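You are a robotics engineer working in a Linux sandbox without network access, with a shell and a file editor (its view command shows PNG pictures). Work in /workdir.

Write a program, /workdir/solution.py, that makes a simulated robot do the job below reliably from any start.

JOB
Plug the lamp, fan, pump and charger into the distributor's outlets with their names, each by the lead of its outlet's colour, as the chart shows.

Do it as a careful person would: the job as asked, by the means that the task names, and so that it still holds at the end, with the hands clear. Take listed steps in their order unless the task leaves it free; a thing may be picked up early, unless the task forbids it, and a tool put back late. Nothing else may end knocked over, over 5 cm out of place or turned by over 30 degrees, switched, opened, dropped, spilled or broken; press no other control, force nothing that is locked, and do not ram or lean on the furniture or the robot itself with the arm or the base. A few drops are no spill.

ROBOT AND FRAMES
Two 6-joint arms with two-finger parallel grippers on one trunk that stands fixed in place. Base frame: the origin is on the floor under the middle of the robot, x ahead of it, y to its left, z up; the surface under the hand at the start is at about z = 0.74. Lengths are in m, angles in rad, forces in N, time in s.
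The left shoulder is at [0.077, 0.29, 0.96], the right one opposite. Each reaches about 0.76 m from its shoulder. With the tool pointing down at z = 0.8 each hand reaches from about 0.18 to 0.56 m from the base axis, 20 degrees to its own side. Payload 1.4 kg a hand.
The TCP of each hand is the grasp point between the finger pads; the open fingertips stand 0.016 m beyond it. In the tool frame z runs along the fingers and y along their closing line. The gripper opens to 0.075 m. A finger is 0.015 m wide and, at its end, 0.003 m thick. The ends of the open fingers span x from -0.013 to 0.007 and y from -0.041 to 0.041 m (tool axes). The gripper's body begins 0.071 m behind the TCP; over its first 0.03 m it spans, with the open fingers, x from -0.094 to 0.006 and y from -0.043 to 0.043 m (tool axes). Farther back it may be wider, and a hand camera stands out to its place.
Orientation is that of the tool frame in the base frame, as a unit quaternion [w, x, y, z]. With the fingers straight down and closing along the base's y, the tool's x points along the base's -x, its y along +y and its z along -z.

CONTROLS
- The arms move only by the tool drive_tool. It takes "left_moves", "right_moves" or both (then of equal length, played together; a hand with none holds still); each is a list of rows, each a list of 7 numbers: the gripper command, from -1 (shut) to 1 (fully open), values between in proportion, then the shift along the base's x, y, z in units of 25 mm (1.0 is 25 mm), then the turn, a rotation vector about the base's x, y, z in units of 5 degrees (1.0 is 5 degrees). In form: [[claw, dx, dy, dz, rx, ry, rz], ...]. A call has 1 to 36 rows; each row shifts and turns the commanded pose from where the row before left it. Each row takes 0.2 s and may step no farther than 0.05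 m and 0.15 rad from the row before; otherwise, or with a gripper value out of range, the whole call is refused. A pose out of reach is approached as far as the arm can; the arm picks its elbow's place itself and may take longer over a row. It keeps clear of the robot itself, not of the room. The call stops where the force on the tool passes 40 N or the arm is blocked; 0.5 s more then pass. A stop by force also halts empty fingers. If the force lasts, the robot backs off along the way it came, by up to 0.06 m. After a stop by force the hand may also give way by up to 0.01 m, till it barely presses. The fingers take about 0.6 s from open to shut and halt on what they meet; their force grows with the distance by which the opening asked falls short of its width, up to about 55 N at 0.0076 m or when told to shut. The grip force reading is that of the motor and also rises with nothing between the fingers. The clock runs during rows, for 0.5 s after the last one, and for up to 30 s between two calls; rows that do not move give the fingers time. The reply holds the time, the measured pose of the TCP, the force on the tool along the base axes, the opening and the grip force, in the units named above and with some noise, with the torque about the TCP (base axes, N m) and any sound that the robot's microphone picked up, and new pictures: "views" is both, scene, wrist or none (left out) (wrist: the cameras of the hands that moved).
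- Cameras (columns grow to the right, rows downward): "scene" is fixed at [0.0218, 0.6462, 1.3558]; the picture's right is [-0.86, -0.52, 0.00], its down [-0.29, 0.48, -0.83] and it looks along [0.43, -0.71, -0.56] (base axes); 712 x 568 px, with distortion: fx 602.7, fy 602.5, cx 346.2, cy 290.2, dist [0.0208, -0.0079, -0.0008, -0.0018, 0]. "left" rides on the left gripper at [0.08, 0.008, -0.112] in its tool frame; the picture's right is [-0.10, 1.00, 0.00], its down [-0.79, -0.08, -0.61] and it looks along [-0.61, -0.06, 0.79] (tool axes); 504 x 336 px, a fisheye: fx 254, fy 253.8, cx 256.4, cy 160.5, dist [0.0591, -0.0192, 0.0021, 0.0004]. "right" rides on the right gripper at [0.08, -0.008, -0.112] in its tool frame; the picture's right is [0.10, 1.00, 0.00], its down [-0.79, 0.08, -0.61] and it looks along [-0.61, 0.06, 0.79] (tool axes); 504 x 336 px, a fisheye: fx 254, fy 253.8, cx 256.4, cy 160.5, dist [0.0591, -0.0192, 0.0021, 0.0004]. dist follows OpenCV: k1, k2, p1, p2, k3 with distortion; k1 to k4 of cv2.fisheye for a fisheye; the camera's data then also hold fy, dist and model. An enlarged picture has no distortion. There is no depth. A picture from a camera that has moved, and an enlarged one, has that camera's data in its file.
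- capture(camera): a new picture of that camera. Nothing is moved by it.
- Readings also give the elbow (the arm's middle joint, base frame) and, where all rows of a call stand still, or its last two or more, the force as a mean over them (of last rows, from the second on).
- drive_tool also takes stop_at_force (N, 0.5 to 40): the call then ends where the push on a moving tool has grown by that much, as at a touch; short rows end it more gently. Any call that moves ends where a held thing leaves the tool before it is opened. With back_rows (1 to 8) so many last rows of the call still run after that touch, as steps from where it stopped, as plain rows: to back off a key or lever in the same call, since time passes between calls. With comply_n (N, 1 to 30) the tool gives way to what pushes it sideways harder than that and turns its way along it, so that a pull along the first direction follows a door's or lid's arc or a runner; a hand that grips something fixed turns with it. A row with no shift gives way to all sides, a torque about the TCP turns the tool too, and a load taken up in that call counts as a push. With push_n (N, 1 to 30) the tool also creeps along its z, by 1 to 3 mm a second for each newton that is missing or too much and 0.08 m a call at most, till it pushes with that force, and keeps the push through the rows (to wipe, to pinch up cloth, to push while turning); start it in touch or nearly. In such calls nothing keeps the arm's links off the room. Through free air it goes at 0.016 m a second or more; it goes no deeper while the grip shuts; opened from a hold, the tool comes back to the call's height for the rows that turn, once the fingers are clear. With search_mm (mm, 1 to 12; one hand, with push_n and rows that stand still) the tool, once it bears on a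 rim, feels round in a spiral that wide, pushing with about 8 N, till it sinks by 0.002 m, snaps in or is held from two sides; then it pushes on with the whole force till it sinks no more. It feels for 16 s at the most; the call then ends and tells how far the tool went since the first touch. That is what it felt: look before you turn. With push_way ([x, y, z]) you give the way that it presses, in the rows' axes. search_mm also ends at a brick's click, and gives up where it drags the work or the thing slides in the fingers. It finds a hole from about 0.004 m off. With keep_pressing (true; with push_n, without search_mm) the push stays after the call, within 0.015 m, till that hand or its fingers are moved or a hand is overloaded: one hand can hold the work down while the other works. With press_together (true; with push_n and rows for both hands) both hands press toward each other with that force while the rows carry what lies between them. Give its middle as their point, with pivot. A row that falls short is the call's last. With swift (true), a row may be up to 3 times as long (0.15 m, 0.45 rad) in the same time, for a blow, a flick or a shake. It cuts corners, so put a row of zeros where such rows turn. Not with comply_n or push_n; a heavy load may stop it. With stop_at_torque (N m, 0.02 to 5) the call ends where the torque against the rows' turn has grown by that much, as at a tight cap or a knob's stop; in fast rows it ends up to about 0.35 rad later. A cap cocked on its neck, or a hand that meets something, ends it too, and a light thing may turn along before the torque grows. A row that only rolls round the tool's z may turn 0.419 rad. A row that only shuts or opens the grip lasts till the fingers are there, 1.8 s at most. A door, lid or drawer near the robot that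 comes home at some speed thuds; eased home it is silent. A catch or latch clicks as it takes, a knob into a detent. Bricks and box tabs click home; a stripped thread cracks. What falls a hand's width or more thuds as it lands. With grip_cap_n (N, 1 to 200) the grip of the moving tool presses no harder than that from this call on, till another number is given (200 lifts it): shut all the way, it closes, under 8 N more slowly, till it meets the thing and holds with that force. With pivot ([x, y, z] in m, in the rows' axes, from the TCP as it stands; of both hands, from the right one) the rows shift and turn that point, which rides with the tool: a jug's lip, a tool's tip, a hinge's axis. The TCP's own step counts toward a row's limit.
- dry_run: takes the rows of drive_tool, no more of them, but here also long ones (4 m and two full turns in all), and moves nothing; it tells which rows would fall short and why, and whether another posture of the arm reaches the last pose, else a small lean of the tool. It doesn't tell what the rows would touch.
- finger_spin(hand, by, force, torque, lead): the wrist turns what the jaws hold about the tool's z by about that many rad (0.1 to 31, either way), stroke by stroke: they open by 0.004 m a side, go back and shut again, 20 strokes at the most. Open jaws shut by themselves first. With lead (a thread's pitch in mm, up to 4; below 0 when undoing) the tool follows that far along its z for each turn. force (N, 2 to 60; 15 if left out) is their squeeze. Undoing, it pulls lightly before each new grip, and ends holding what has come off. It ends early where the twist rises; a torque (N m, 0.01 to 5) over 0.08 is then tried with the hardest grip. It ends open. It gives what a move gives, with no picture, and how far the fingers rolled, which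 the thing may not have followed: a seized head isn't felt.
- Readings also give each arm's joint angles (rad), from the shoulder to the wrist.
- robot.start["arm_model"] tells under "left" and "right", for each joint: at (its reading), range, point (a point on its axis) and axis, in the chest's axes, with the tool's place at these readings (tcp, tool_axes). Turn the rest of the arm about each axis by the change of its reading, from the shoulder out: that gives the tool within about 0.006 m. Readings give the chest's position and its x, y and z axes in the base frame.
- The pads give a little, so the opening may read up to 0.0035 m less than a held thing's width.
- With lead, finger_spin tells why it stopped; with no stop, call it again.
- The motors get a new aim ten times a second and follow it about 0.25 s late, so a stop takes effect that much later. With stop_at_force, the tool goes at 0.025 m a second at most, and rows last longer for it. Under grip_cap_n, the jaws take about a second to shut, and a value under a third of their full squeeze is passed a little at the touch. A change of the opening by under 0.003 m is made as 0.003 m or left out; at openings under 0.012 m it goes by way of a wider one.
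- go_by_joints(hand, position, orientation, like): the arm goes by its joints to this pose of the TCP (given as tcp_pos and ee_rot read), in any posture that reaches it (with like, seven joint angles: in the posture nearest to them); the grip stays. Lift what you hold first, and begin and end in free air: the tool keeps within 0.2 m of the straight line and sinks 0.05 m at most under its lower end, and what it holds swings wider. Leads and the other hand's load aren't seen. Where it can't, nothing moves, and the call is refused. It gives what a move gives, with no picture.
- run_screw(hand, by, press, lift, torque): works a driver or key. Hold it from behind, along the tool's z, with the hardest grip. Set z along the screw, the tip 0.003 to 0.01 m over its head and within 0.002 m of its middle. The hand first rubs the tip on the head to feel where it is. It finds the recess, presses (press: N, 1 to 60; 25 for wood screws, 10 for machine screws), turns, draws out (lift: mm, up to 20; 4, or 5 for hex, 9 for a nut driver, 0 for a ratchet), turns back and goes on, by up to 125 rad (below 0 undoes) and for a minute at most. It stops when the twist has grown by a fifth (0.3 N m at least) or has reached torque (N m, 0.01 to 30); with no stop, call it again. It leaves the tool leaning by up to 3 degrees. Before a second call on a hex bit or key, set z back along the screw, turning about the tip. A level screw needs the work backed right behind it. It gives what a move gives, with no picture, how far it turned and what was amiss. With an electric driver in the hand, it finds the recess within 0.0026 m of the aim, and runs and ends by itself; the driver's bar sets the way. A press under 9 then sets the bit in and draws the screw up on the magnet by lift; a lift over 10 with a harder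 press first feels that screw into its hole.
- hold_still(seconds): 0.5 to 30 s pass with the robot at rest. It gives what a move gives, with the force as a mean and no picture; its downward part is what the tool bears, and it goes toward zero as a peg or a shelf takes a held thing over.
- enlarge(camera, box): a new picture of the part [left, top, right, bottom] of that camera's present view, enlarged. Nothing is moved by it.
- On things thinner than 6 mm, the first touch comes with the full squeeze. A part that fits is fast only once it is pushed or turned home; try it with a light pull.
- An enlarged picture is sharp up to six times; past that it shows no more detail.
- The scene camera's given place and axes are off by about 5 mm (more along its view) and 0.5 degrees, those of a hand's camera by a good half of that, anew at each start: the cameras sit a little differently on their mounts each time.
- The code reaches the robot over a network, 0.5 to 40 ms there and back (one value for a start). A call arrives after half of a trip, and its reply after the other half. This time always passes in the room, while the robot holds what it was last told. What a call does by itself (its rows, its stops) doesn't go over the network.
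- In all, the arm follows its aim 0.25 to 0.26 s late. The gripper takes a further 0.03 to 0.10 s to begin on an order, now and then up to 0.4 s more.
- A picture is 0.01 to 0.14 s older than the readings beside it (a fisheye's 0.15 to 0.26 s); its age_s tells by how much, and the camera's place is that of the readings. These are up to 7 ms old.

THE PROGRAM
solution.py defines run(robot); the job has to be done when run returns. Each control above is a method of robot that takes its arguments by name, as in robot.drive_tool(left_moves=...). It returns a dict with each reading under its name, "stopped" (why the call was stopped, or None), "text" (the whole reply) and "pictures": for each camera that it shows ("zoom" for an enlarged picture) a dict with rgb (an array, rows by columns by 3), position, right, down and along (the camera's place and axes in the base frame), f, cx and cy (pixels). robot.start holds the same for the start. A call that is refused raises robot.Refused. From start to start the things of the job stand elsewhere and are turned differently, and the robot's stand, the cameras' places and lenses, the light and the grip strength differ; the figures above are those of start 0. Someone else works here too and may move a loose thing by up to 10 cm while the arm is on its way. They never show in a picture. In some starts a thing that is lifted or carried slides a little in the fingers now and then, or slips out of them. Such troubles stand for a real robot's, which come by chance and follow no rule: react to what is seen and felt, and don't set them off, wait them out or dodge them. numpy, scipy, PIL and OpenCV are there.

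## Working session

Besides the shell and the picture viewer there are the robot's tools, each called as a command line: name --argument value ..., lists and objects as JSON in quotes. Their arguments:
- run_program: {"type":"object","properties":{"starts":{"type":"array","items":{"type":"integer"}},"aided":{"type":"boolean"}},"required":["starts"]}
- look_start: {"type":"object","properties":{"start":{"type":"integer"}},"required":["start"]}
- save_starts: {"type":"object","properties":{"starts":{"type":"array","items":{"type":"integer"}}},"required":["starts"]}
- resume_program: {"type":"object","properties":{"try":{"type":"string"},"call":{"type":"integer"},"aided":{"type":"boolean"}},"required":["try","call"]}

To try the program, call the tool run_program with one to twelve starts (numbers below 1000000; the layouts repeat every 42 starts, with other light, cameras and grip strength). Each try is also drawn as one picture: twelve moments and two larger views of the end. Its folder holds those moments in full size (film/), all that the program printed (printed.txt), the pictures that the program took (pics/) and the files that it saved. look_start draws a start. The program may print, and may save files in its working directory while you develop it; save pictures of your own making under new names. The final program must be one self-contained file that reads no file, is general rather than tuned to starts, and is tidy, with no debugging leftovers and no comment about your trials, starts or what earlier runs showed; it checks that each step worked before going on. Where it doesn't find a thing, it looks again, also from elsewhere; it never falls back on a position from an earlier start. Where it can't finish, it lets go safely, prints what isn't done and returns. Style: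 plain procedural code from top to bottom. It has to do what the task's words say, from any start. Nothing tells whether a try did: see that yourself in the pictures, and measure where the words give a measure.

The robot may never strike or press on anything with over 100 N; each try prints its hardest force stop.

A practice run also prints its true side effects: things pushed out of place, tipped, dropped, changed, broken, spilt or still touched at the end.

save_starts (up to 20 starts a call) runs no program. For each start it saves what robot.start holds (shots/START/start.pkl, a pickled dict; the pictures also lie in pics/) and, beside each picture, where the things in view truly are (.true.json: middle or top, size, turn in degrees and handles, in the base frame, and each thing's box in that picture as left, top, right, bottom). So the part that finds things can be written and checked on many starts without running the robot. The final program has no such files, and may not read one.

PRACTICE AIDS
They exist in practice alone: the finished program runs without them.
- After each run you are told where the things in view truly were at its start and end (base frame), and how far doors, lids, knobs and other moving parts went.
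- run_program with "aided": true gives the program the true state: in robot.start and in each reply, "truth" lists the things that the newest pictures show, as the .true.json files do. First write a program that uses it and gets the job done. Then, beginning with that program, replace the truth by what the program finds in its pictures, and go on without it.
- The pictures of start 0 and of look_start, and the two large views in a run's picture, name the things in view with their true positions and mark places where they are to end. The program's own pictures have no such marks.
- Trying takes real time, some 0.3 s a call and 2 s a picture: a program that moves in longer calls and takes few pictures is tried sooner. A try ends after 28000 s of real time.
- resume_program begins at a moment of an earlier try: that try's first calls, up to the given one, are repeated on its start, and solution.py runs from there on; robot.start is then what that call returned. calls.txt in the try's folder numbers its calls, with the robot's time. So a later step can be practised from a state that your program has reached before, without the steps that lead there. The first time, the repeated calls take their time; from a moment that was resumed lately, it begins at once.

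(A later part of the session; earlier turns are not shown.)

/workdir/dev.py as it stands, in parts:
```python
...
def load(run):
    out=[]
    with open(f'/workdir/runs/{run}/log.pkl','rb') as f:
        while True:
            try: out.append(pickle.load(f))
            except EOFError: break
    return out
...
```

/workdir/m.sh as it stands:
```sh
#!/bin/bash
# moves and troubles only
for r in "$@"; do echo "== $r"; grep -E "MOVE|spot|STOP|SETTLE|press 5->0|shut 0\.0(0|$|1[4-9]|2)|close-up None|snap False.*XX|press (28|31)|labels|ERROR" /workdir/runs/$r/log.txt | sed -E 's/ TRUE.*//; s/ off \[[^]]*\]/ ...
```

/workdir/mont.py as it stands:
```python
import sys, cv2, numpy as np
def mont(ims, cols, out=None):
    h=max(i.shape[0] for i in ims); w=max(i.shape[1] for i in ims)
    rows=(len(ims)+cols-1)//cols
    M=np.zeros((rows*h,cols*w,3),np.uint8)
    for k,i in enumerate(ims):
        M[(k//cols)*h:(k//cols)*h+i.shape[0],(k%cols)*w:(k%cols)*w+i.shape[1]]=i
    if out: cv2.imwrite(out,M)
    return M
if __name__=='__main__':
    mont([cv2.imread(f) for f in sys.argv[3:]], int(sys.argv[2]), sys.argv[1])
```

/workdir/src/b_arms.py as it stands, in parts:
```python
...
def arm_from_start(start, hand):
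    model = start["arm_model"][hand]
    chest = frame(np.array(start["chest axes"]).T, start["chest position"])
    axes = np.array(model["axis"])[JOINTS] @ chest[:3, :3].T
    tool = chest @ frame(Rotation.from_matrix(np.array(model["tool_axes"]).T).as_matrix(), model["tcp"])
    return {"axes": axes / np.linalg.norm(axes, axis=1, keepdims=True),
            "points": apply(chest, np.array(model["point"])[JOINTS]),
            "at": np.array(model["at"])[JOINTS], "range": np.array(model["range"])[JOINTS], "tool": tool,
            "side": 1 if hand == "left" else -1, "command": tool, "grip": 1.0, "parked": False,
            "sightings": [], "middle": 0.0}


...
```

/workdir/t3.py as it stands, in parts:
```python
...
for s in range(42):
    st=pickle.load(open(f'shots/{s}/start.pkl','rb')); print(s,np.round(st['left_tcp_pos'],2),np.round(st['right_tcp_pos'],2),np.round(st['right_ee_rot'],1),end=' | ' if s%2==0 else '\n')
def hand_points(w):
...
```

run_program --starts '[2,21,26,22,10,3,8,12]' --aided true

```text
start 2: the program ran to its end; ended at 1734 s after 944 calls; force stops 0; side effects: none; picture: runs/017_start2/film.png
truly, at the start (base frame, m): yellow lead middle [0.463, -0.078, 0.768]; yellow plug middle [0.391, -0.182, 0.747], turned 155.0 degrees; yellow plug middle [0.432, -0.201, 0.747], turned 155.0 degrees; green lead middle [0.507, 0.276, 0.749]; green plug middle [0.459, 0.388, 0.747], turned 9.0 degrees; green plug middle [0.503, 0.395, 0.747], turned 9.0 degrees; blue lead middle [0.395, 0.082, 0.743]; blue plug middle [0.359, 0.21, 0.747], turned 6.0 degrees; blue plug middle [0.404, 0.215, 0.747], turned 6.0 degrees; red lead middle [0.353, -0.136, 0.743]; red plug middle [0.326, -0.266, 0.747], turned 178.0 degrees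; red plug middle [0.371, -0.268, 0.747], turned 178.0 degrees; walnut wedge middle [0.457, 0.455, 0.751], turned 0.0 degrees
truly, at the end (base frame, m): yellow lead middle [0.418, 0.129, 0.76]; yellow plug middle [0.469, 0.07, 0.776], turned -91.0 degrees; yellow plug middle [0.468, 0.299, 0.776], turned -85.0 degrees; green lead middle [0.392, 0.094, 0.759]; green plug middle [0.468, 0.179, 0.776], turned -88.0 degrees; green plug middle [0.404, 0.023, 0.747], turned -17.0 degrees; blue lead middle [0.38, -0.072, 0.767]; blue plug middle [0.468, 0.03, 0.775], turned -90.0 degrees; blue plug middle [0.468, -0.159, 0.776], turned -93.0 degrees; red lead middle [0.37, -0.13, 0.762]; red plug middle [0.469, -0.28, 0.776], turned -91.0 degrees; red plug middle [0.468, -0.01, 0.775], turned -90.0 degrees; walnut wedge middle [0.457, 0.455, 0.751], turned 0.0 degrees; walnut wedge middle [0.547, 0.455, 0.751], turned 0.0 degrees; white shelf strip middle [0.5, 0.53, 0.776], turned 0.0 degrees; oak guard rail middle [0.345, 0.62, 0.744], turned -90.0 degrees
Not done: the green lead is not plugged into its outlet.

start 21: the program ran to its end; ended at 683 s after 392 calls; force stops 0; side effects: none; picture: runs/017_start21/film.png
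truly, at the start (base frame, m): yellow lead middle [0.41, -0.06, 0.743]; yellow plug middle [0.456, -0.185, 0.747], turned -150.0 degrees; yellow plug middle [0.495, -0.162, 0.747], turned -150.0 degrees; green lead middle [0.659, 0.366, 0.771]; green plug middle [0.55, 0.377, 0.747], turned 10.0 degrees; green plug middle [0.594, 0.385, 0.747], turned 10.0 degrees; blue lead middle [0.342, 0.119, 0.743]; blue plug middle [0.353, 0.252, 0.747], turned -14.0 degrees; blue plug middle [0.396, 0.24, 0.747], turned -14.0 degrees; red lead middle [0.45, -0.129, 0.747]; red plug middle [0.359, -0.223, 0.747], turned 147.0 degrees; red plug middle [0.397, -0.248, 0.747], turned 147.0 degrees
truly, at the end (base frame, m): yellow lead middle [0.461, 0.137, 0.768]; yellow plug middle [0.519, 0.07, 0.776], turned -90.0 degrees; yellow plug middle [0.518, 0.299, 0.776], turned -88.0 degrees; green lead middle [0.469, 0.045, 0.78]; green plug middle [0.519, 0.18, 0.776], turned -90.0 degrees; green plug middle [0.519, -0.05, 0.776], turned -90.0 degrees; blue lead middle [0.43, -0.052, 0.774]; blue plug middle [0.518, 0.031, 0.776], turned -93.0 degrees; blue plug middle [0.518, -0.159, 0.777], turned -93.0 degrees; red lead middle [0.476, -0.107, 0.758]; red plug middle [0.519, -0.01, 0.776], turned -90.0 degrees; red plug middle [0.519, -0.28, 0.776], turned -91.0 degrees; walnut wedge middle [0.507, 0.455, 0.751], turned 0.0 degrees

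start 26: the program ran to its end; ended at 716 s after 455 calls; force stops 0; side effects: none; picture: runs/017_start26/film.png
truly, at the start (base frame, m): yellow lead middle [0.392, -0.039, 0.743]; yellow plug middle [0.383, -0.172, 0.747], turned -174.0 degrees; yellow plug middle [0.428, -0.168, 0.747], turned -174.0 degrees; green lead middle [0.456, 0.105, 0.766]; green plug middle [0.377, 0.203, 0.747], turned 29.0 degrees; green plug middle [0.416, 0.225, 0.747], turned 29.0 degrees; blue lead middle [0.342, 0.224, 0.743]; blue plug middle [0.311, 0.343, 0.747], turned 21.0 degrees; blue plug middle [0.354, 0.359, 0.747], turned 21.0 degrees; red lead middle [0.358, -0.167, 0.743]; red plug middle [0.369, -0.28, 0.747], turned 169.0 degrees; red plug middle [0.413, -0.289, 0.747], turned 169.0 degrees
truly, at the end (base frame, m): yellow lead middle [0.398, 0.161, 0.757]; yellow plug middle [0.469, 0.3, 0.775], turned -18.0 degrees; yellow plug middle [0.468, 0.07, 0.777], turned -91.0 degrees; green lead middle [0.441, 0.035, 0.763]; green plug middle [0.468, 0.18, 0.777], turned -90.0 degrees; green plug middle [0.469, -0.05, 0.776], turned -90.0 degrees; blue lead middle [0.375, -0.051, 0.761]; blue plug middle [0.465, 0.03, 0.777], turned -91.0 degrees; blue plug middle [0.468, -0.16, 0.777], turned -91.0 degrees; red lead middle [0.365, -0.156, 0.757]; red plug middle [0.468, -0.28, 0.777], turned -91.0 degrees; red plug middle [0.468, -0.01, 0.776], turned -90.0 degrees; walnut wedge middle [0.457, 0.455, 0.751], turned 0.0 degrees; walnut wedge middle [0.547, 0.455, 0.751], turned 0.0 degrees; white shelf strip middle [0.5, 0.53, 0.776], turned 0.0 degrees; oak guard rail middle [0.345, 0.62, 0.744], turned -90.0 degrees

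start 22: the program ran to its end; ended at 757 s after 430 calls; force stops 0; side effects: none; picture: runs/017_start22/film.png
truly, at the start (base frame, m): yellow lead middle [0.338, -0.278, 0.744]; yellow plug middle [0.246, -0.375, 0.747], turned 146.0 degrees; yellow plug middle [0.284, -0.398, 0.747], turned 148.0 degrees; green lead middle [0.445, -0.234, 0.744]; green plug middle [0.525, -0.131, 0.747], turned -44.0 degrees; green plug middle [0.557, -0.161, 0.747], turned -47.0 degrees; blue lead middle [0.465, -0.046, 0.743]; blue plug middle [0.59, -0.002, 0.747], turned -80.0 degrees; blue plug middle [0.598, -0.046, 0.747], turned -80.0 degrees; red lead middle [0.238, -0.439, 0.743]; red plug middle [0.122, -0.504, 0.747], turned 129.0 degrees; red plug middle [0.15, -0.539, 0.747], turned 129.0 degrees
truly, at the end (base frame, m): yellow lead middle [0.448, -0.205, 0.766]; yellow plug middle [0.612, -0.12, 0.776], turned -129.0 degrees; yellow plug middle [0.452, -0.282, 0.776], turned -136.0 degrees; green lead middle [0.389, -0.259, 0.767]; green plug middle [0.527, -0.205, 0.776], turned 50.0 degrees; green plug middle [0.367, -0.366, 0.776], turned -136.0 degrees; blue lead middle [0.282, -0.3, 0.761]; blue plug middle [0.289, -0.444, 0.776], turned -135.0 degrees; blue plug middle [0.423, -0.31, 0.776], turned -135.0 degrees; red lead middle [0.306, -0.243, 0.749]; red plug middle [0.208, -0.184, 0.673], turned 53.0 degrees; red plug middle [0.395, -0.338, 0.775], turned -136.0 degrees
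Not done: the red lead is not plugged into its device.

start 10: the program ran to its end; ended at 593 s after 346 calls; force stops 0; side effects: none; picture: runs/017_start10/film.png
truly, at the start (base frame, m): yellow lead middle [0.427, -0.189, 0.743]; yellow plug middle [0.417, -0.321, 0.747], turned -175.0 degrees; yellow plug middle [0.461, -0.317, 0.747], turned -175.0 degrees; green lead middle [0.405, 0.401, 0.751]; green plug middle [0.406, 0.495, 0.752], turned 122.0 degrees; green plug middle [0.277, 0.473, 0.747], turned -155.0 degrees; blue lead middle [0.304, 0.254, 0.743]; blue plug middle [0.363, 0.373, 0.747], turned -36.0 degrees; blue plug middle [0.399, 0.346, 0.747], turned -36.0 degrees; red lead middle [0.33, -0.015, 0.743]; red plug middle [0.286, -0.141, 0.747], turned 171.0 degrees; red plug middle [0.331, -0.148, 0.747], turned 171.0 degrees; walnut wedge middle [0.395, 0.471, 0.744], turned 162.0 degrees
truly, at the end (base frame, m): yellow lead middle [0.366, 0.183, 0.761]; yellow plug middle [0.469, 0.3, 0.776], turned -90.0 degrees; yellow plug middle [0.469, 0.07, 0.776], turned -90.0 degrees; green lead middle [0.456, 0.028, 0.77]; green plug middle [0.469, 0.179, 0.776], turned 93.0 degrees; green plug middle [0.469, -0.05, 0.776], turned 90.0 degrees; blue lead middle [0.388, -0.058, 0.76]; blue plug middle [0.469, 0.03, 0.775], turned -90.0 degrees; blue plug middle [0.468, -0.159, 0.776], turned -92.0 degrees; red lead middle [0.363, -0.145, 0.757]; red plug middle [0.469, -0.01, 0.776], turned -91.0 degrees; walnut wedge middle [0.394, 0.384, 0.744], turned 163.0 degrees; walnut wedge middle [0.547, 0.455, 0.751], turned 0.0 degrees; white shelf strip middle [0.5, 0.529, 0.776], turned 0.0 degrees; oak guard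 rail middle [0.345, 0.62, 0.744], turned -90.0 degrees

start 3: the program ran to its end; ended at 1329 s after 585 calls; force stops 1, the hardest at 40 N; side effects: charger lead red a on the floor; picture: runs/017_start3/film.png
truly, at the start (base frame, m): yellow lead middle [0.338, -0.185, 0.743]; yellow plug middle [0.387, -0.308, 0.747], turned -148.0 degrees; yellow plug middle [0.426, -0.285, 0.747], turned -148.0 degrees; green lead middle [0.452, 0.243, 0.743]; green plug middle [0.487, 0.325, 0.747], turned 24.0 degrees; green plug middle [0.528, 0.343, 0.747], turned 24.0 degrees; blue lead middle [0.285, 0.104, 0.743]; blue plug middle [0.308, 0.235, 0.747], turned -20.0 degrees; blue plug middle [0.35, 0.22, 0.747], turned -20.0 degrees; red lead middle [0.277, -0.194, 0.744]; red plug middle [0.288, -0.328, 0.747], turned -165.0 degrees; red plug middle [0.331, -0.315, 0.747], turned -165.0 degrees
truly, at the end (base frame, m): yellow lead middle [0.382, 0.138, 0.766]; yellow plug middle [0.469, 0.25, 0.776], turned -89.0 degrees; yellow plug middle [0.469, 0.02, 0.776], turned -90.0 degrees; green lead middle [0.389, 0.037, 0.773]; green plug middle [0.469, 0.13, 0.776], turned -90.0 degrees; green plug middle [0.469, -0.1, 0.776], turned 89.0 degrees; blue lead middle [0.385, -0.145, 0.768]; blue plug middle [0.469, -0.02, 0.776], turned -89.0 degrees; blue plug middle [0.468, -0.211, 0.776], turned 92.0 degrees; red lead middle [0.181, -0.132, 0.04]; red plug middle [0.188, -0.261, 0.009], turned -28.0 degrees; red plug middle [0.05, -0.22, 0.053], turned -46.0 degrees; walnut wedge middle [0.457, 0.405, 0.751], turned 0.0 degrees; white shelf strip middle [0.5, 0.48, 0.776], turned 0.0 degrees; oak guard rail middle [0.345, 0.57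, 0.744], turned -90.0 degrees; walnut wedge middle [0.547, 0.405, 0.751], turned 0.0 degrees
Not done: the red lead is not plugged into its outlet.
Not done: the red lead is not plugged into its device.

start 8: the program ran to its end; ended at 240 s after 179 calls; force stops 0; side effects: none; picture: runs/017_start8/film.png
truly, at the start (base frame, m): yellow lead middle [0.372, -0.173, 0.744]; yellow plug middle [0.409, -0.301, 0.747], turned -159.0 degrees; yellow plug middle [0.448, -0.281, 0.747], turned -154.0 degrees; green lead middle [0.458, 0.258, 0.743]; green plug middle [0.462, 0.357, 0.747], turned 25.0 degrees; green plug middle [0.503, 0.376, 0.747], turned 25.0 degrees; blue lead middle [0.275, 0.162, 0.742]; blue plug middle [0.314, 0.289, 0.747], turned -27.0 degrees; blue plug middle [0.354, 0.268, 0.747], turned -27.0 degrees; red lead middle [0.325, -0.129, 0.743]; red plug middle [0.303, -0.261, 0.747], turned 179.0 degrees; red plug middle [0.339, -0.259, 0.747], turned 179.0 degrees; walnut wedge middle [0.457, 0.455, 0.751], turned 0.0 degrees
truly, at the end (base frame, m): yellow lead middle [0.373, -0.172, 0.744]; yellow plug middle [0.409, -0.301, 0.747], turned -159.0 degrees; yellow plug middle [0.448, -0.281, 0.747], turned -154.0 degrees; green lead middle [0.458, 0.258, 0.743]; green plug middle [0.462, 0.357, 0.747], turned 25.0 degrees; green plug middle [0.503, 0.376, 0.747], turned 25.0 degrees; blue lead middle [0.321, 0.041, 0.749]; blue plug middle [0.469, 0.03, 0.776], turned -90.0 degrees; blue plug middle [0.301, 0.187, 0.747], turned -2.0 degrees; red lead middle [0.331, -0.13, 0.743]; red plug middle [0.303, -0.262, 0.747], turned 179.0 degrees; red plug middle [0.339, -0.259, 0.747], turned 179.0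 degrees; walnut wedge middle [0.457, 0.455, 0.751], turned 0.0 degrees; walnut wedge middle [0.547, 0.455, 0.751], turned 0.0 degrees; white shelf strip middle [0.5, 0.53, 0.776], turned 0.0 degrees; oak guard rail middle [0.345, 0.62, 0.744], turned -90.0 degrees
Not done: the yellow lead is not plugged into its outlet.
Not done: the yellow lead is not plugged into its device.
Not done: the blue lead is not plugged into its device.
Not done: the red lead is not plugged into its outlet.
Not done: the red lead is not plugged into its device.
Not done: the green lead is not plugged into its outlet.
Not done: the green lead is not plugged into its device.

start 12: the program ran to its end; ended at 1276 s after 664 calls; force stops 0; side effects: none; picture: runs/017_start12/film.png
truly, at the start (base frame, m): yellow lead middle [0.486, -0.064, 0.745]; yellow plug middle [0.434, -0.184, 0.747], turned 164.0 degrees; yellow plug middle [0.477, -0.198, 0.747], turned 164.0 degrees; green lead middle [0.467, 0.1, 0.744]; green plug middle [0.45, 0.232, 0.747], turned 1.0 degrees; green plug middle [0.494, 0.229, 0.747], turned -5.0 degrees; blue lead middle [0.425, 0.035, 0.744]; blue plug middle [0.352, 0.143, 0.747], turned 23.0 degrees; blue plug middle [0.377, 0.158, 0.747], turned 29.0 degrees; red lead middle [0.42, -0.203, 0.743]; red plug middle [0.436, -0.298, 0.747], turned 156.0 degrees; red plug middle [0.478, -0.316, 0.747], turned 156.0 degrees
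truly, at the end (base frame, m): yellow lead middle [0.468, 0.197, 0.762]; yellow plug middle [0.518, 0.071, 0.776], turned -92.0 degrees; yellow plug middle [0.495, 0.295, 0.747], turned 15.0 degrees; green lead middle [0.456, 0.03, 0.764]; green plug middle [0.519, 0.179, 0.776], turned -89.0 degrees; green plug middle [0.519, -0.05, 0.776], turned -91.0 degrees; blue lead middle [0.455, -0.048, 0.762]; blue plug middle [0.518, 0.03, 0.776], turned -91.0 degrees; blue plug middle [0.518, -0.159, 0.776], turned -93.0 degrees; red lead middle [0.418, -0.156, 0.757]; red plug middle [0.519, -0.28, 0.776], turned -90.0 degrees; red plug middle [0.519, -0.01, 0.776], turned -91.0 degrees; walnut wedge middle [0.507, 0.455, 0.751], turned 0.0 degrees; walnut wedge middle [0.597, 0.455, 0.751], turned 0.0 degrees; white shelf strip middle [0.55, 0.53, 0.776], turned 0.0 degrees; white shelf strip middle [0.55, 0.585, 0.776], turned 0.0 degrees
Not done: the yellow lead is not plugged into its device.
```

```bash
cd /workdir; ./m.sh 017_start8 017_start3 017_start22 | cut -c1-130 | head -120
```

```text
== 017_start8
 22.5 labels (0, 2, 3, 1) margin 0.90
 29.1 left blue (-171,278,6.4 h63) -> 0.02 c0.12
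 87.0 right blue (-135,230,5.9 h77) -> -0.17 [-0.2, 0.55, 0.0, -0.008] c-3.36
 103.5 SETTLE failed 1 [ -0.6 17.2 -49.2]
 113.8 left blue (-136,231,5.9 h77) -> -0.17 roll -0.4 c-2.49
 136.5 spot (-140,-180,7.0 h0)
== 017_start3
 21.7 labels (0, 2, 3, 1) margin 0.89
 28.3 left blue (-178,275,6.3 h70) -> 0.02 c0.12
 88.0 right blue (-153,214,6.4 h82) -> -0.17 c-3.96
 118.2 spot (-80,-120,7.0 h0)
 133.2 right blue (-82,-115,9.0 h-0) -> -0.17 c-3.35
 158.5 spot (-80,-180,7.0 h0)
 173.4 right blue (-85,-180,6.9 h-44) -> -0.17 c-2.67
 199.5 spot (-80,-90,7.0 h0)
 214.5 left blue (-70,-90,6.5 h-1) -> -0.17 [0.0, 0.55, 0.0, -0.008] roll -0.55 c-2.49
 275.3 right yellow (-64,-242,6.3 h-32) -> 0.06 c0.45
 329.1 press 5->0 depth 5.3 F [-0.5, 0.1, 0.4] snap False
 361.6 right yellow (-104,-251,6.1 h-66) -> None c-0.90
 380.0 left green (2,367,5.7 h109) -> 0.17 [-0.2, 0.45, -0.3, -0.008] c4.29
 393.7 close-up None
 408.1 right red (-156,-266,8.4 h-77) -> -0.02 c0.35
 427.7 right yellow (-104,-251,6.2 h-65) -> None c1.05
 448.6 right yellow (-105,-249,6.0 h-68) -> None [2.842, 0.45, 0.0, 0.0] c1.88
 472.6 left green (1,365,7.5 h109) -> None [3.142, 0.45, -0.3, 0.0] c5.37
 502.8 spot (-110,150,7.0 h45)
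 525.0 right yellow (-105,-248,5.7 h-65) -> None [0.0, 0.45, 0.0, -0.032] c1.78
 550.0 right red (-198,-291,9.1 h-73) -> -0.02 c0.54
 580.9 spot (-110,-300,7.0 h0)
 600.4 right red (-133,-252,6.8 h-44) -> -0.02 c0.76
 632.0 spot (-110,-300,7.0 h0)
 649.6 right red (-108,-295,7.6 h-27) -> -0.02 c1.11
 667.5 left green (-97,154,6.3 h-7) -> 0.17 c2.97
 725.5 left green (12,359,5.2 h97) -> -0.06 [0.0, 0.45, -0.3, -0.008] roll -0.2 c-0.20
 780.9 left green (11,358,6.1 h99) -> -0.06 [0.0, 0.35, -0.3, -0.008] roll -0.4 c2.41
 803.2 close-up None
 815.5 left green (10,358,6.8 h92) -> -0.06 [0.0, 0.35, -0.3, -0.008] roll -0.4 c4.41
 830.9 close-up None
 844.1 right yellow (-43,-410,7.2 h105) -> None [3.142, 0.45, 0.0, 0.0] c1.86
 880.9 shut 0.0
 896.2 right yellow (-105,-248,6.2 h-63) -> None [0.0, 0.45, 0.0, -0.032] c3.78
 924.8 shut 0.0016
 926.5 spot (-110,180,7.0 h0)
 944.0 left yellow (-114,200,6.6 h57) -> 0.29 c-3.98
1008.4 right red (-175,-341,7.8 h-26) -> -0.29 [-0.4, ] c2.00
1024.3 right red (-126,-285,7.4 h-42) -> -0.29 c2.02
1034.2 STOP right row 2 (right hand): the force on the tool passed its limit at 40 N (the readings are from after the stop)
1039.9 left green (10,358,7.2 h96) -> None [3.142, 0.45, -0.3, 0.0] c4.86
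1066.6 spot (-140,-60,7.0 h22)
1089.5 right green (-175,134,8.3 h70) -> -0.06 c-0.73
1098.9 close-up None
1113.0 left green (-168,-34,6.8 h-154) -> -0.06 roll -0.2 c-3.40
== 017_start22
 20.2 labels (0, 2, 3, 1) margin 0.87
 29.6 right green (-24,220,5.6 h84) -> -0.06 [0.0, 0.45, -0.3, -0.008] c1.15
 78.5 press 5->0 depth 8.3 F [-1.3, 0.0, 0.1] snap False
 93.1 press 5->0 depth 6.8 F [-0.1, 0.8, 0.6] snap False
 108.3 press 5->0 depth 4.5 F [-0.4, 0.8, 0.0] snap False
 137.0 right green (-103,219,6.1 h87) -> 0.17 c-3.79
 199.3 right red (-47,-336,6.4 h-93) -> -0.02 c0.88
 254.3 press 28.0->4.0 depth 16.2 F [-3.5, 2.0, 0.1] snap True
 268.2 right yellow (-43,-127,10 h-75) -> 0.06 c2.22
 337.4 right yellow (-95,-159,5.9 h-81) -> 0.29 [0.0, 0.35, 0.0, -0.008] roll 0.4 c-2.73
 407.8 right red (-258,96,7.5 h-150) -> -0.29 [-0.4, 0.35, 0.0, -0.008] roll 0.55 c-1.90
 445.4 spot (-170,-0,7.0 h0)
 469.6 right blue (-76,332,6.1 h53) -> 0.02 [0.0, 0.55, 0.0, -0.008] c0.64
 536.8 right blue (-131,319,6.1 h66) -> -0.17 roll -0.4 c-3.16
 572.7 SETTLE failed 2 [ -0.8 0.3 -19.6]
```

```bash
cd /workdir && awk '$1>80' runs/017_start8/log.txt | grep -v "score" | cut -c1-190 | head -40; tail -5 runs/017_start8/log.txt | cut -c1-200
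```

```text
  83.1    locate left n=[169, 170] err=[ 0.1 -0.2 -0.1] [ 2.9 -3.   1.1] new=[-0.1  0.  -0.3] [ 0.3 -0.3 -0.2] m2=1
  87.0    locate right n=[160, 159] err=[-0.1 -0.7 -0.6] [-0.5  3.5  1.3] new=[-0.   0.  -0.1] [0.3 0.  0.3] m2=0
  87.0 survey r(-0.181,-0.272,-90,0.88,1.00) y(-0.036,-0.292,-63,0.93,1.00) g(-0.022,0.348,114,0.95,1.00) y(-0.076,-0.311,-68,0.82,1.00) g(0.018,0.367,112,0.88,1.00) b(-0.136,0.231,77,0.73,1
  87.0 MOVE right blue (-135.9,230.7,5.9 h77.1 p-2.6) -> -0.17 style [-0.2, 0.55, 0.0, -0.008] roll 0 cost -3.36
  97.3    locate right n=[27, 33] err=[-0.4  0.6 -0.7] [ 0.8 -4.3 -4.6] new=[-0.5  0.6 -0.3] [ 3.5 -4.5 -2.1] m2=5
  97.3    locate right n=[27, 32] err=[-0.4  0.6 -0.7] [ 1.  -4.3 -4.7] new=[-0.5  0.6 -0.3] [ 3.7 -4.4 -2.2] m2=5
  97.3    close-up (-135.3,232.0,8.7 h78.1 p-2.8) fit 0.51 TRUE [0.348, 0.24, 0.747] yaw -12.0 tilt 90
  97.3    grip swept 0.0 opening 0.036 higher 0
 100.7    locate right n=[32, 32] err=[-0.5  0.8 -0.5] [ 0.2 -3.8 -4.7] new=[-0.1  0.3  0.2] [-0.7  0.4 -0. ] m2=2
 100.7    locate right n=[32, 32] err=[-0.5  0.8 -0.5] [ 0.2 -3.8 -4.7] new=[-0.1  0.3  0.2] [-0.7  0.4 -0. ] m2=2
 100.7    close-up (-135.5,233.7,7.8 h78.7 p1.3) fit 0.96 TRUE [0.348, 0.24, 0.747] yaw -12.0 tilt 90
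 100.7    grip swept 0.0 opening 0.036 higher 0
 103.5    SETTLE failed 1 [ -0.6  17.2 -49.2]
 113.8    locate left n=[180, 181] err=[ 0.3 -0.3  0.1] [ 4.4 -1.6  0.5] new=[ 0.  -0.6  0. ] [1.4 1.1 0. ] m2=2
 113.8 survey g(-0.024,0.347,114,0.92,1.00) y(-0.036,-0.293,-65,0.86,1.00) b(-0.136,0.231,77,0.81,1.00) g(0.016,0.369,-72,0.31,1.00) y(0.031,0.526,-15,0.26,0.45)
 113.8 MOVE left blue (-136.2,231.5,5.9 h77.2 p-1.1) -> -0.17 style [0.0, 0.45, 0.0, -0.008] roll -0.4 cost -2.49
 120.4    locate left n=[37, 38] err=[ 0.3 -0.1 -0. ] [ 5.  -2.   1.4] new=[-0.2 -0.4 -0.1] [ 1.8 -0.3  0.9] m2=1
 120.4    locate left n=[37, 36] err=[ 0.3 -0.  -0. ] [ 5.1 -2.   1.5] new=[-0.1 -0.4 -0.1] [ 1.8 -0.3  1. ] m2=1
 120.4    close-up (-136.8,231.9,6.8 h78.8 p3.0) fit 0.78 TRUE [0.348, 0.24, 0.747] yaw -12.0 tilt 90
 120.4    grip swept 0.0 opening 0.03 higher 0
 123.8    locate left n=[36, 35] err=[ 0.3 -0.   0.1] [ 5.4 -1.4  2.3] new=[-0.1 -0.   0.1] [0.6 0.4 0.9] m2=1
 123.8    locate left n=[36, 37] err=[0.3 0.  0.1] [ 5.4 -1.4  2.2] new=[-0.1 -0.   0.1] [0.7 0.4 0.9] m2=1
 123.8    close-up (-136.9,230.9,7.9 h78.5 p-0.1) fit 0.89 TRUE [0.348, 0.24, 0.747] yaw -12.0 tilt 90
 123.8    grip swept 0.0 opening 0.03 higher 0
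 131.0    down miss [-1.1  0.9 -1.8]
 132.6    shut 0.0129
 136.5    spot (-140.0,-180.0,7.0 h0.0 p0.0)
 148.6 survey 
 151.2 survey 
 154.0 survey 
 156.7 survey 
 159.4 survey 
 162.3 survey 
 165.0 survey 
 175.2 survey 
 178.1 survey 
 181.1 survey 
 183.8 survey 
 186.7 survey 
 189.8 survey 
 218.1 survey 
 221.1 survey 
 223.9 survey 
 226.8 survey 
 230.0 survey 
```

```bash
cd /workdir && awk '$1>85 && $1<250' runs/017_start3/log.txt | grep -v "score\|grip swept\|close-up" | cut -c1-190 | head -60
```

```text
  88.0    locate right n=[140, 138] err=[-2.2  4.4 -3.6] [-0.7 -2.9 -1.7] new=[-0.   0.1 -0.2] [ 0.2 -0.  -0. ] m2=1
  88.0 survey r(-0.197,-0.288,-75,0.96,1.00) y(-0.097,-0.268,-57,0.95,1.00) r(-0.153,-0.275,-75,0.89,1.00) b(-0.153,0.215,82,0.84,1.00) y(-0.058,-0.245,-57,0.87,1.00) g(0.000,0.364,115,0.80,
  88.0 MOVE right blue (-153.4,214.7,6.4 h82.1 p-1.1) -> -0.17 style [0.0, 0.45, 0.0, -0.008] roll 0 cost -3.96
  99.0    locate right n=[37, 39] err=[-5.2  4.2 -3. ] [  9.1 -17.1 -15.2] new=[-1.1  0.5  0. ] [ 5.8 -1.7 -1.4] m2=5
  99.0    locate right n=[37, 37] err=[-5.2  4.1 -3. ] [  9.  -17.1 -15.2] new=[-1.1  0.5  0. ] [ 5.8 -1.7 -1.5] m2=5
 103.2    locate right n=[26, 26] err=[-5.1  4.1 -3. ] [  8.8 -17.6 -15.4] new=[0. 0. 0.] [0. 0. 0.] m2=0
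 103.2    locate right n=[26, 26] err=[-5.1  4.1 -3. ] [  8.8 -17.6 -15.4] new=[0. 0. 0.] [0. 0. 0.] m2=0
 112.0    down miss [ 0.   0.  -0.8]
 113.6    shut 0.013
 118.2    spot (-80.0,-120.0,7.0 h0.0 p0.0)
 120.4    locate right n=[115, 115] err=[-1.2  4.8 -3.3] [ -0.1  -7.2 -11.1] new=[ 0.   0.1 -0.2] [ 2.  -0.7  0.2] m2=1
 129.1    locate right n=[137, 138] err=[-2.2  4.7 -3.4] [-0.4 -2.5 -0.7] new=[-0.1 -0.   0.2] [0.6 0.4 0. ] m2=1
 133.2    locate left n=[150, 147] err=[-3.2  0.3 -4.5] [-0.4  6.   1.9] new=[-0.  -0.1  0.3] [0.5 0.4 0. ] m2=2
 133.2 survey r(-0.197,-0.289,-74,0.95,1.00) r(-0.155,-0.275,-67,0.95,1.00) y(-0.096,-0.269,-58,0.94,1.00) y(-0.064,-0.242,-33,0.88,1.00) g(0.001,0.366,114,0.77,1.00) g(0.043,0.387,113,0.71,
 133.2 MOVE right blue (-82.0,-115.2,9.0 h-0.9 p-2.3) -> -0.17 style [0.0, 0.45, 0.0, -0.008] roll 0 cost -3.35
 145.6    locate right n=[96, 93] err=[-1.3  4.7 -3.3] [  0.3  -7.4 -10.8] new=[-0.  0. -0.] [ 0.2 -0.1  0.2] m2=0
 145.6    locate right n=[96, 94] err=[-1.3  4.7 -3.3] [  0.3  -7.4 -10.8] new=[-0.  0. -0.] [ 0.2 -0.1  0.2] m2=0
 149.3    locate right n=[66, 69] err=[-1.3  4.5 -3.3] [  0.6  -7.8 -11. ] new=[ 0. -0. -0.] [ 0.7 -0.2  0.1] m2=0
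 149.3    locate right n=[66, 70] err=[-1.3  4.5 -3.3] [  0.6  -7.8 -11. ] new=[ 0.  -0.1 -0. ] [ 0.7 -0.2  0.1] m2=0
 154.1    down miss [-1.8 -1.6 -1.3]
 155.6    shut 0.013
 158.5    spot (-80.0,-180.0,7.0 h0.0 p0.0)
 160.4    locate right n=[116, 116] err=[-0.2  5.  -3. ] [ -1.8  -2.1 -10.9] new=[ 0.1 -0.   0.2] [0.  1.4 0.3] m2=2
 169.2    locate right n=[137, 140] err=[-2.2  4.8 -3.6] [ 0.2 -2.7 -0.6] new=[-0.  -0.  -0.2] [ 0.7 -0.1  0.1] m2=1
 173.4    locate left n=[147, 144] err=[-3.3  0.4 -4.5] [-0.3  6.3  2. ] new=[-0.1  0.   0.1] [0.2 0.1 0.2] m2=0
 173.4 survey r(-0.155,-0.275,-67,0.92,1.00) r(-0.197,-0.289,-74,0.87,1.00) y(-0.064,-0.242,-33,0.87,1.00) y(-0.096,-0.269,-58,0.81,1.00) g(0.001,0.366,114,0.76,1.00) g(0.039,0.381,113,0.75,
 173.4 MOVE right blue (-85.6,-180.4,6.9 h-44.7 p-4.8) -> -0.17 style [0.0, 0.45, 0.0, -0.008] roll 0 cost -2.67
 185.9    locate right n=[63, 65] err=[-1.1  4.1 -3.2] [-2.4 -5.2 -7.8] new=[ 0.1  0.2 -0. ] [-2.   0.1  0.4] m2=1
 185.9    locate right n=[63, 67] err=[-1.1  4.1 -3.2] [-2.4 -5.2 -7.8] new=[ 0.1  0.2 -0. ] [-2.   0.1  0.4] m2=1
 189.6    locate right n=[64, 68] err=[-1.2  3.9 -3.3] [-2.1 -5.9 -7. ] new=[ 0.1 -0.1 -0.1] [ 0.2 -0.2  0.5] m2=0
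 189.6    locate right n=[64, 68] err=[-1.2  3.9 -3.3] [-2.1 -5.9 -7. ] new=[ 0.1 -0.  -0.1] [ 0.2 -0.2  0.6] m2=0
 194.1    down miss [ 0.6 -0.5 -0.5]
 195.6    shut 0.013
 199.5    spot (-80.0,-90.0,7.0 h0.0 p0.0)
 201.9    locate right n=[111, 112] err=[-1.6  4.7 -3.3] [  1.   -9.2 -11.1] new=[-0.   0.1 -0.1] [ 0.1 -0.7 -0.2] m2=1
 214.5    locate left n=[133, 137] err=[-3.2  0.4 -4.5] [-0.5  6.4  2. ] new=[-0. -0.  0.] [0.1 0.  0.1] m2=0
 214.5 survey g(0.001,0.366,113,0.77,1.00) g(0.041,0.384,114,0.76,1.00) r(-0.154,-0.279,-69,0.77,1.00) b(-0.071,-0.090,-2,0.66,1.00) y(-0.095,-0.271,-62,0.72,0.97) y(-0.063,-0.244,-39,0.64,1
 214.5 MOVE left blue (-70.5,-90.3,6.5 h-1.7 p-4.6) -> -0.17 style [0.0, 0.55, 0.0, -0.008] roll -0.55 cost -2.49
 226.2    locate left n=[126, 129] err=[ 1.   1.8 -4.9] [-1.1 10.2 -2.7] new=[ 0.1  0.1 -0.1] [ 0.7  1.6 -0.8] m2=2
 226.2    locate left n=[126, 129] err=[ 1.   1.8 -4.9] [-1.1 10.2 -2.7] new=[ 0.1  0.1 -0.1] [ 0.7  1.7 -0.9] m2=2
 230.9    locate left n=[72, 79] err=[-0.4  1.3 -5.6] [-1.1  9.5 -2.2] new=[-0.1 -0.  -0.4] [-0.7 -0.3 -1.3] m2=1
 230.9    locate left n=[72, 72] err=[-0.3  1.3 -5.4] [-0.4  9.4 -2.5] new=[ 0.   0.1 -0.2] [-0.  -0.4 -1.5] m2=1
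 236.7    down miss [-0.6 -0.3  0.6]
 238.3    shut 0.0132
 244.1    locate left n=[55, 61] err=[ 1.4 -1.1 -5.4] [-0.5 13.2 -0.6] new=[ 0.2 -0.1 -0.3] [1.  3.2 0.8] m2=3
 244.1    locate left n=[76, 80] err=[ 1.7 -1.2 -5.3] [-0.9 12.6 -1.6] new=[ 0.5 -0.3 -0.3] [ 0.7  2.6 -0.3] m2=3
 244.1    held (-77.6,-168.9,43.5 h0.3 p1.5) share 0.71 change [ 0.4 -1.1  0.   2.   0.2 -0.6] TRUE [0.405, -0.208, 0.784] yaw 89.0 tilt 92
```

View /workdir/runs/017_start8/film.png

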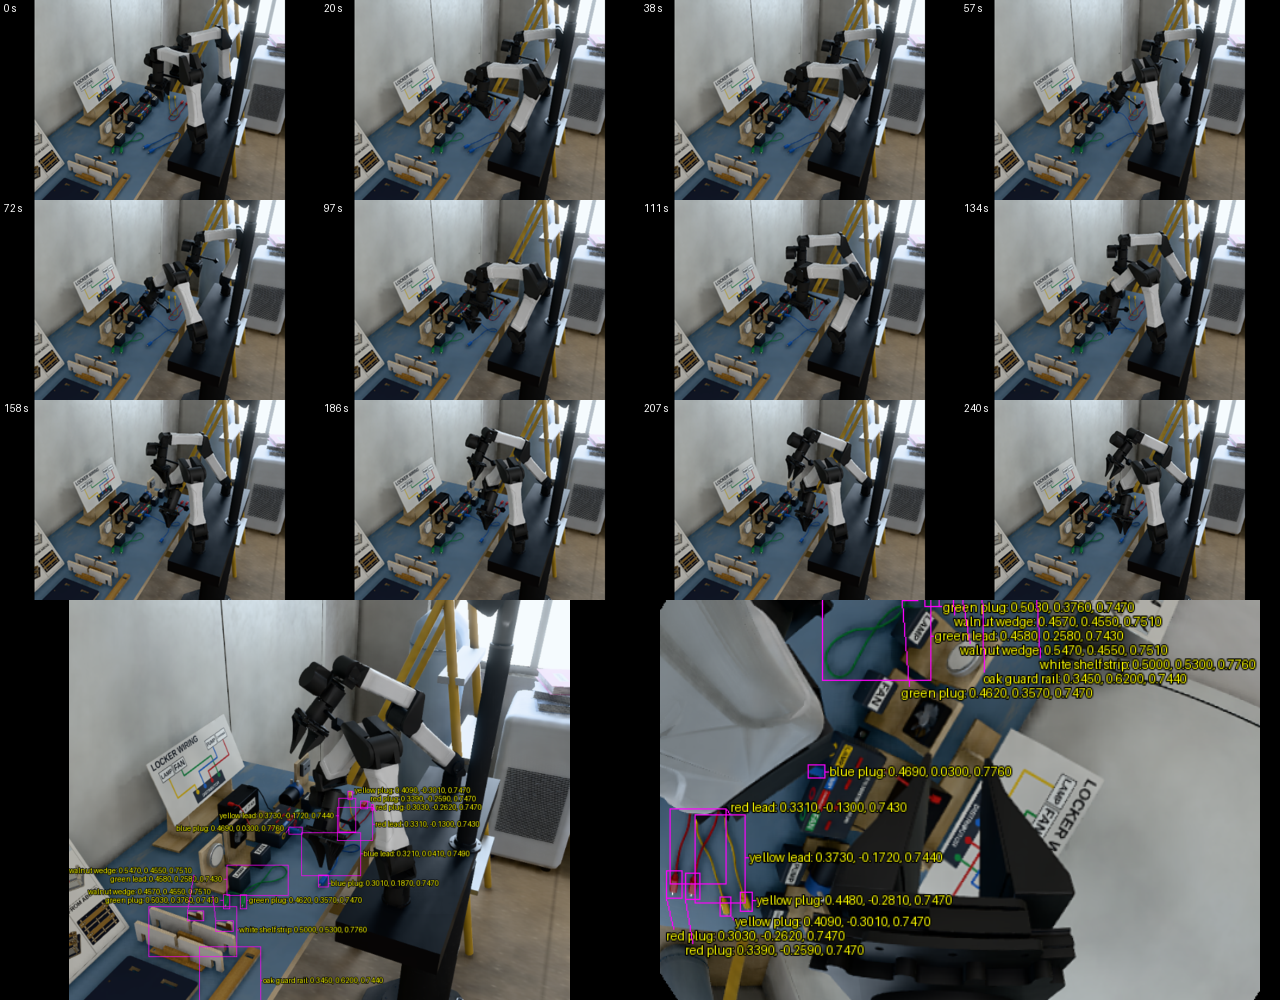

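```bash
cd /workdir && sed -n 52,95p runs/017_start8/calls.txt | tr '\n' ';' | sed 's/ s drive_tool//g'; echo; python3 - <<'E'
from dev import *
L=load('017_start8')
for e in L:
    if 85<e['time']<150:
        r=e['reply']; print(e['time'], r['left_tcp_pos'], r['right_tcp_pos'], np.round(r['left_joint angles'],2), np.round(r['right_joint angles'],2)); print('   ', r['text'][:200].replace('\n',' | '))
E
```

```text
52 87.0;53 97.3;54 97.8 s enlarge;55 100.7;56 101.1 s enlarge;57 103.5;58 104.7;59 105.8;60 106.6;61 110.5;62 111.3;63 113.8;64 120.4;65 120.9 s enlarge;66 123.8;67 124.2 s enlarge;68 126.8;69 127.8;70 128.7;71 129.7;72 131.0;73 132.6;74 134.3;75 136.5;76 140.6;77 142.1;78 143.5;79 144.6;80 145.8;81 147.0;82 147.8;83 148.6;84 149.7;85 150.5;86 151.2;87 152.5;88 153.3;89 154.0;90 155.2;91 156.0;92 156.7;93 157.9;94 158.7;95 159.4;
87.0 [0.24, 0.2601, 0.9771] [0.306, -0.1627, 0.9381] [ 0.19 -0.26  0.    2.05  1.25  1.59  0.19] [0.43 0.25 0.   1.72 1.23 1.55 0.43]
    time: 87.0 | left_tcp_pos: [0.24, 0.2601, 0.9771] | left_ee_rot: [0.049, 0.002, 0.999, -0.001] | left_force: [-0.2, -0.3, 0.3] | left_mean force: [0.14, -0.12, 0.1] | left_wrist_torque: [-0.03, -0.01, 0.02] | lef
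97.3 [0.2398, 0.2602, 0.977] [0.3484, 0.215, 0.8321] [ 0.19 -0.26  0.    2.05  1.25  1.59  0.19] [ 1.06  1.1   0.    0.79  0.72  1.54 -0.05]
    time: 97.3 | left_tcp_pos: [0.2398, 0.2602, 0.977] | left_ee_rot: [0.049, 0.001, 0.999, -0.001] | left_force: [0.8, -0.7, 0.2] | left_wrist_torque: [0.0, 0.01, 0.05] | left_grip_width: 0.0058 | left_gripper_force
100.7 [0.2398, 0.2602, 0.977] [0.349, 0.2154, 0.8275] [ 0.19 -0.26  0.    2.05  1.25  1.59  0.19] [ 1.05  1.1   0.    0.79  0.71  1.53 -0.05]
    time: 100.7 | left_tcp_pos: [0.2398, 0.2602, 0.977] | left_ee_rot: [0.049, 0.001, 0.999, -0.001] | left_force: [0.6, 1.0, -0.7] | left_wrist_torque: [-0.02, 0.01, 0.05] | left_grip_width: 0.0058 | left_gripper_fo
113.8 [0.3831, 0.0945, 0.9368] [0.3727, -0.0582, 0.9952] [0.45 0.54 0.   1.31 1.3  1.53 0.97] [0.55 0.61 0.   0.97 1.53 1.5  0.75]
    time: 113.8 | left_tcp_pos: [0.3831, 0.0945, 0.9368] | left_ee_rot: [-0.018, -0.256, 0.966, -0.011] | left_force: [-1.0, -0.7, 1.3] | left_mean force: [-1.33, 0.64, -0.56] | left_wrist_torque: [0.02, -0.04, 0.0
120.4 [0.3458, 0.2327, 0.8231] [0.3726, -0.0582, 0.9953] [0.34 0.29 0.   2.15 0.76 2.01 1.69] [0.55 0.61 0.   0.97 1.53 1.5  0.75]
    time: 120.4 | left_tcp_pos: [0.3458, 0.2327, 0.8231] | left_ee_rot: [0.171, -0.605, 0.766, 0.136] | left_force: [0.9, 0.0, -0.3] | left_mean force: [0.62, -0.56, -0.5] | left_wrist_torque: [0.0, -0.05, -0.02] | l
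123.8 [0.3452, 0.2302, 0.7857] [0.3726, -0.0581, 0.9953] [0.35 0.39 0.   2.2  0.62 2.01 1.74] [0.55 0.61 0.   0.97 1.53 1.5  0.75]
    time: 123.8 | left_tcp_pos: [0.3452, 0.2302, 0.7857] | left_ee_rot: [0.173, -0.621, 0.752, 0.137] | left_force: [-1.7, 0.4, 0.6] | left_mean force: [-0.05, 0.17, 0.11] | left_wrist_torque: [-0.01, 0.0, 0.01] | le
```

```bash
cd /workdir && python3 - <<'E'
from dev import *
import collections,re
for run in sorted(glob.glob('runs/01[67]*')):
    L=load(run.split('/')[1]); seen=set()
    for e in L:
        t=e['reply']['text'].split('\n')
        x=[l for l in t if not re.match(r'(time|left_|right_|chest)',l) and 'picture' not in l.lower()[:12]]
        k=re.sub(r'[-0-9.]+','#',' '.join(x))
        if k not in seen and x: seen.add(k); print(run,e['time'],' | '.join(x)[:420])
print([k for k in e['reply']])
st=pickle.load(open('shots/8/start.pkl','rb')); print(st['arm_model']['right']['range'])
E
```

```text
runs/016_start1 4.1 left joints allow a turn about the tool's z of: [2.269, -1.92]
runs/016_start1 9.6 right joints allow a turn about the tool's z of: [1.92, -2.269]
runs/016_start13 3.9 left joints allow a turn about the tool's z of: [2.269, -1.92]
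runs/016_start13 9.3 right joints allow a turn about the tool's z of: [1.92, -2.269]
runs/016_start13 452.4 left hand out of reach, approached as far as the arm can: row 16 (row 16: the arm would meet the other arm; short by 0.003 m and 0.105 rad) | left joints allow a turn about the tool's z of: [0.0, -1.396]
runs/016_start2 4.1 left joints allow a turn about the tool's z of: [2.269, -1.92]
runs/016_start2 9.8 right joints allow a turn about the tool's z of: [1.92, -2.269]
runs/016_start24 5.1 left joints allow a turn about the tool's z of: [2.269, -1.92]
runs/016_start24 10.5 right joints allow a turn about the tool's z of: [1.92, -2.269]
runs/016_start24 369.8 right joints allow a turn about the tool's z of: [1.745, -2.443] | stops so far: 1
runs/016_start24 377.8 left joints allow a turn about the tool's z of: [2.443, -1.745] | stops so far: 1
runs/016_start24 639.6 left joints allow a turn about the tool's z of: [2.094, -2.094] | stops so far: 3, the hardest at 44 N
runs/016_start24 665.1 right joints allow a turn about the tool's z of: [1.92, -2.094] | stops so far: 3, the hardest at 44 N
runs/017_start10 4.1 left joints allow a turn about the tool's z of: [2.269, -1.92]
runs/017_start10 9.8 right joints allow a turn about the tool's z of: [1.92, -2.269]
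runs/017_start10 61.8 taken
runs/017_start10 436.3 left joints allow a turn about the tool's z of: [2.094, -2.094] | stops so far: 1
runs/017_start10 444.3 right joints allow a turn about the tool's z of: [1.571, -2.618] | stops so far: 1
runs/017_start12 3.9 left joints allow a turn about the tool's z of: [2.269, -1.92]
runs/017_start12 9.3 right joints allow a turn about the tool's z of: [1.92, -2.269]
runs/017_start12 79.1 taken
runs/017_start12 673.8 left joints allow a turn about the tool's z of: [2.094, -2.094] | stops so far: 2
runs/017_start12 703.2 right joints allow a turn about the tool's z of: [1.745, -2.443] | stops so far: 3
runs/017_start2 4.1 left joints allow a turn about the tool's z of: [2.269, -1.92]
runs/017_start2 9.6 right joints allow a turn about the tool's z of: [1.92, -2.269]
runs/017_start2 59.6 taken
runs/017_start2 719.2 right joints allow a turn about the tool's z of: [1.047, -2.967] | stops so far: 1
runs/017_start2 734.3 left joints allow a turn about the tool's z of: [3.142, -1.047] | stops so far: 1
runs/017_start21 4.3 left joints allow a turn about the tool's z of: [2.269, -1.92]
runs/017_start21 9.8 right joints allow a turn about the tool's z of: [1.92, -2.269]
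runs/017_start21 63.9 taken
runs/017_start22 4.0 left joints allow a turn about the tool's z of: [2.269, -1.92]
runs/017_start22 9.6 right joints allow a turn about the tool's z of: [1.92, -2.269]
runs/017_start22 62.4 taken
runs/017_start26 4.1 left joints allow a turn about the tool's z of: [2.269, -1.92]
runs/017_start26 9.5 right joints allow a turn about the tool's z of: [1.92, -2.269]
runs/017_start26 60.5 taken
runs/017_start26 322.5 left joints allow a turn about the tool's z of: [2.443, -1.745] | stops so far: 2
runs/017_start26 329.8 right joints allow a turn about the tool's z of: [1.571, -2.618] | stops so far: 2
runs/017_start3 3.7 left joints allow a turn about the tool's z of: [2.269, -1.92]
runs/017_start3 9.2 right joints allow a turn about the tool's z of: [1.92, -2.269]
runs/017_start3 61.6 taken
runs/017_start3 930.7 right hand out of reach, approached as far as the arm can: row 13 (row 13: the arm would meet the other arm; short by 0.012 m and 0.035 rad) | right joints allow a turn about the tool's z of: [0.873, 0.0]
runs/017_start3 1039.9 left joints allow a turn about the tool's z of: [3.316, -0.873] | stops so far: 1, the hardest at 40 N
runs/017_start3 1089.5 right joints allow a turn about the tool's z of: [1.047, -3.142] | stops so far: 1, the hardest at 40 N
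runs/017_start8 4.1 left joints allow a turn about the tool's z of: [2.269, -1.92]
runs/017_start8 9.8 right joints allow a turn about the tool's z of: [1.92, -2.269]
runs/017_start8 58.5 taken
runs/017_start8 97.3 right hand out of reach, approached as far as the arm can: row 13 (row 13: the arm would meet the other arm; short by 0.012 m and 0.035 rad) | right joints allow a turn about the tool's z of: [2.094, 0.0]
['stopped', 'text', 'time', 'left_tcp_pos', 'left_ee_rot', 'left_force', 'left_mean force', 'left_wrist_torque', 'left_grip_width', 'left_gripper_force', 'left_joint angles', 'left_elbow', 'right_tcp_pos', 'right_ee_rot', 'right_force', 'right_mean force', 'right_wrist_torque', 'right_grip_width', 'right_gripper_force', 'right_joint angles', 'right_elbow', "left joints allow a turn about the tool's z of", 'chest position', 'chest axes']
[[-2.58309, 3.01942], [-1.53589, 2.05949], [0.0, 0.0], [0.03491, 3.05433], [-1.53589, 1.53589], [0.03491, 3.10669], [-2.05949, 2.05949]]
```

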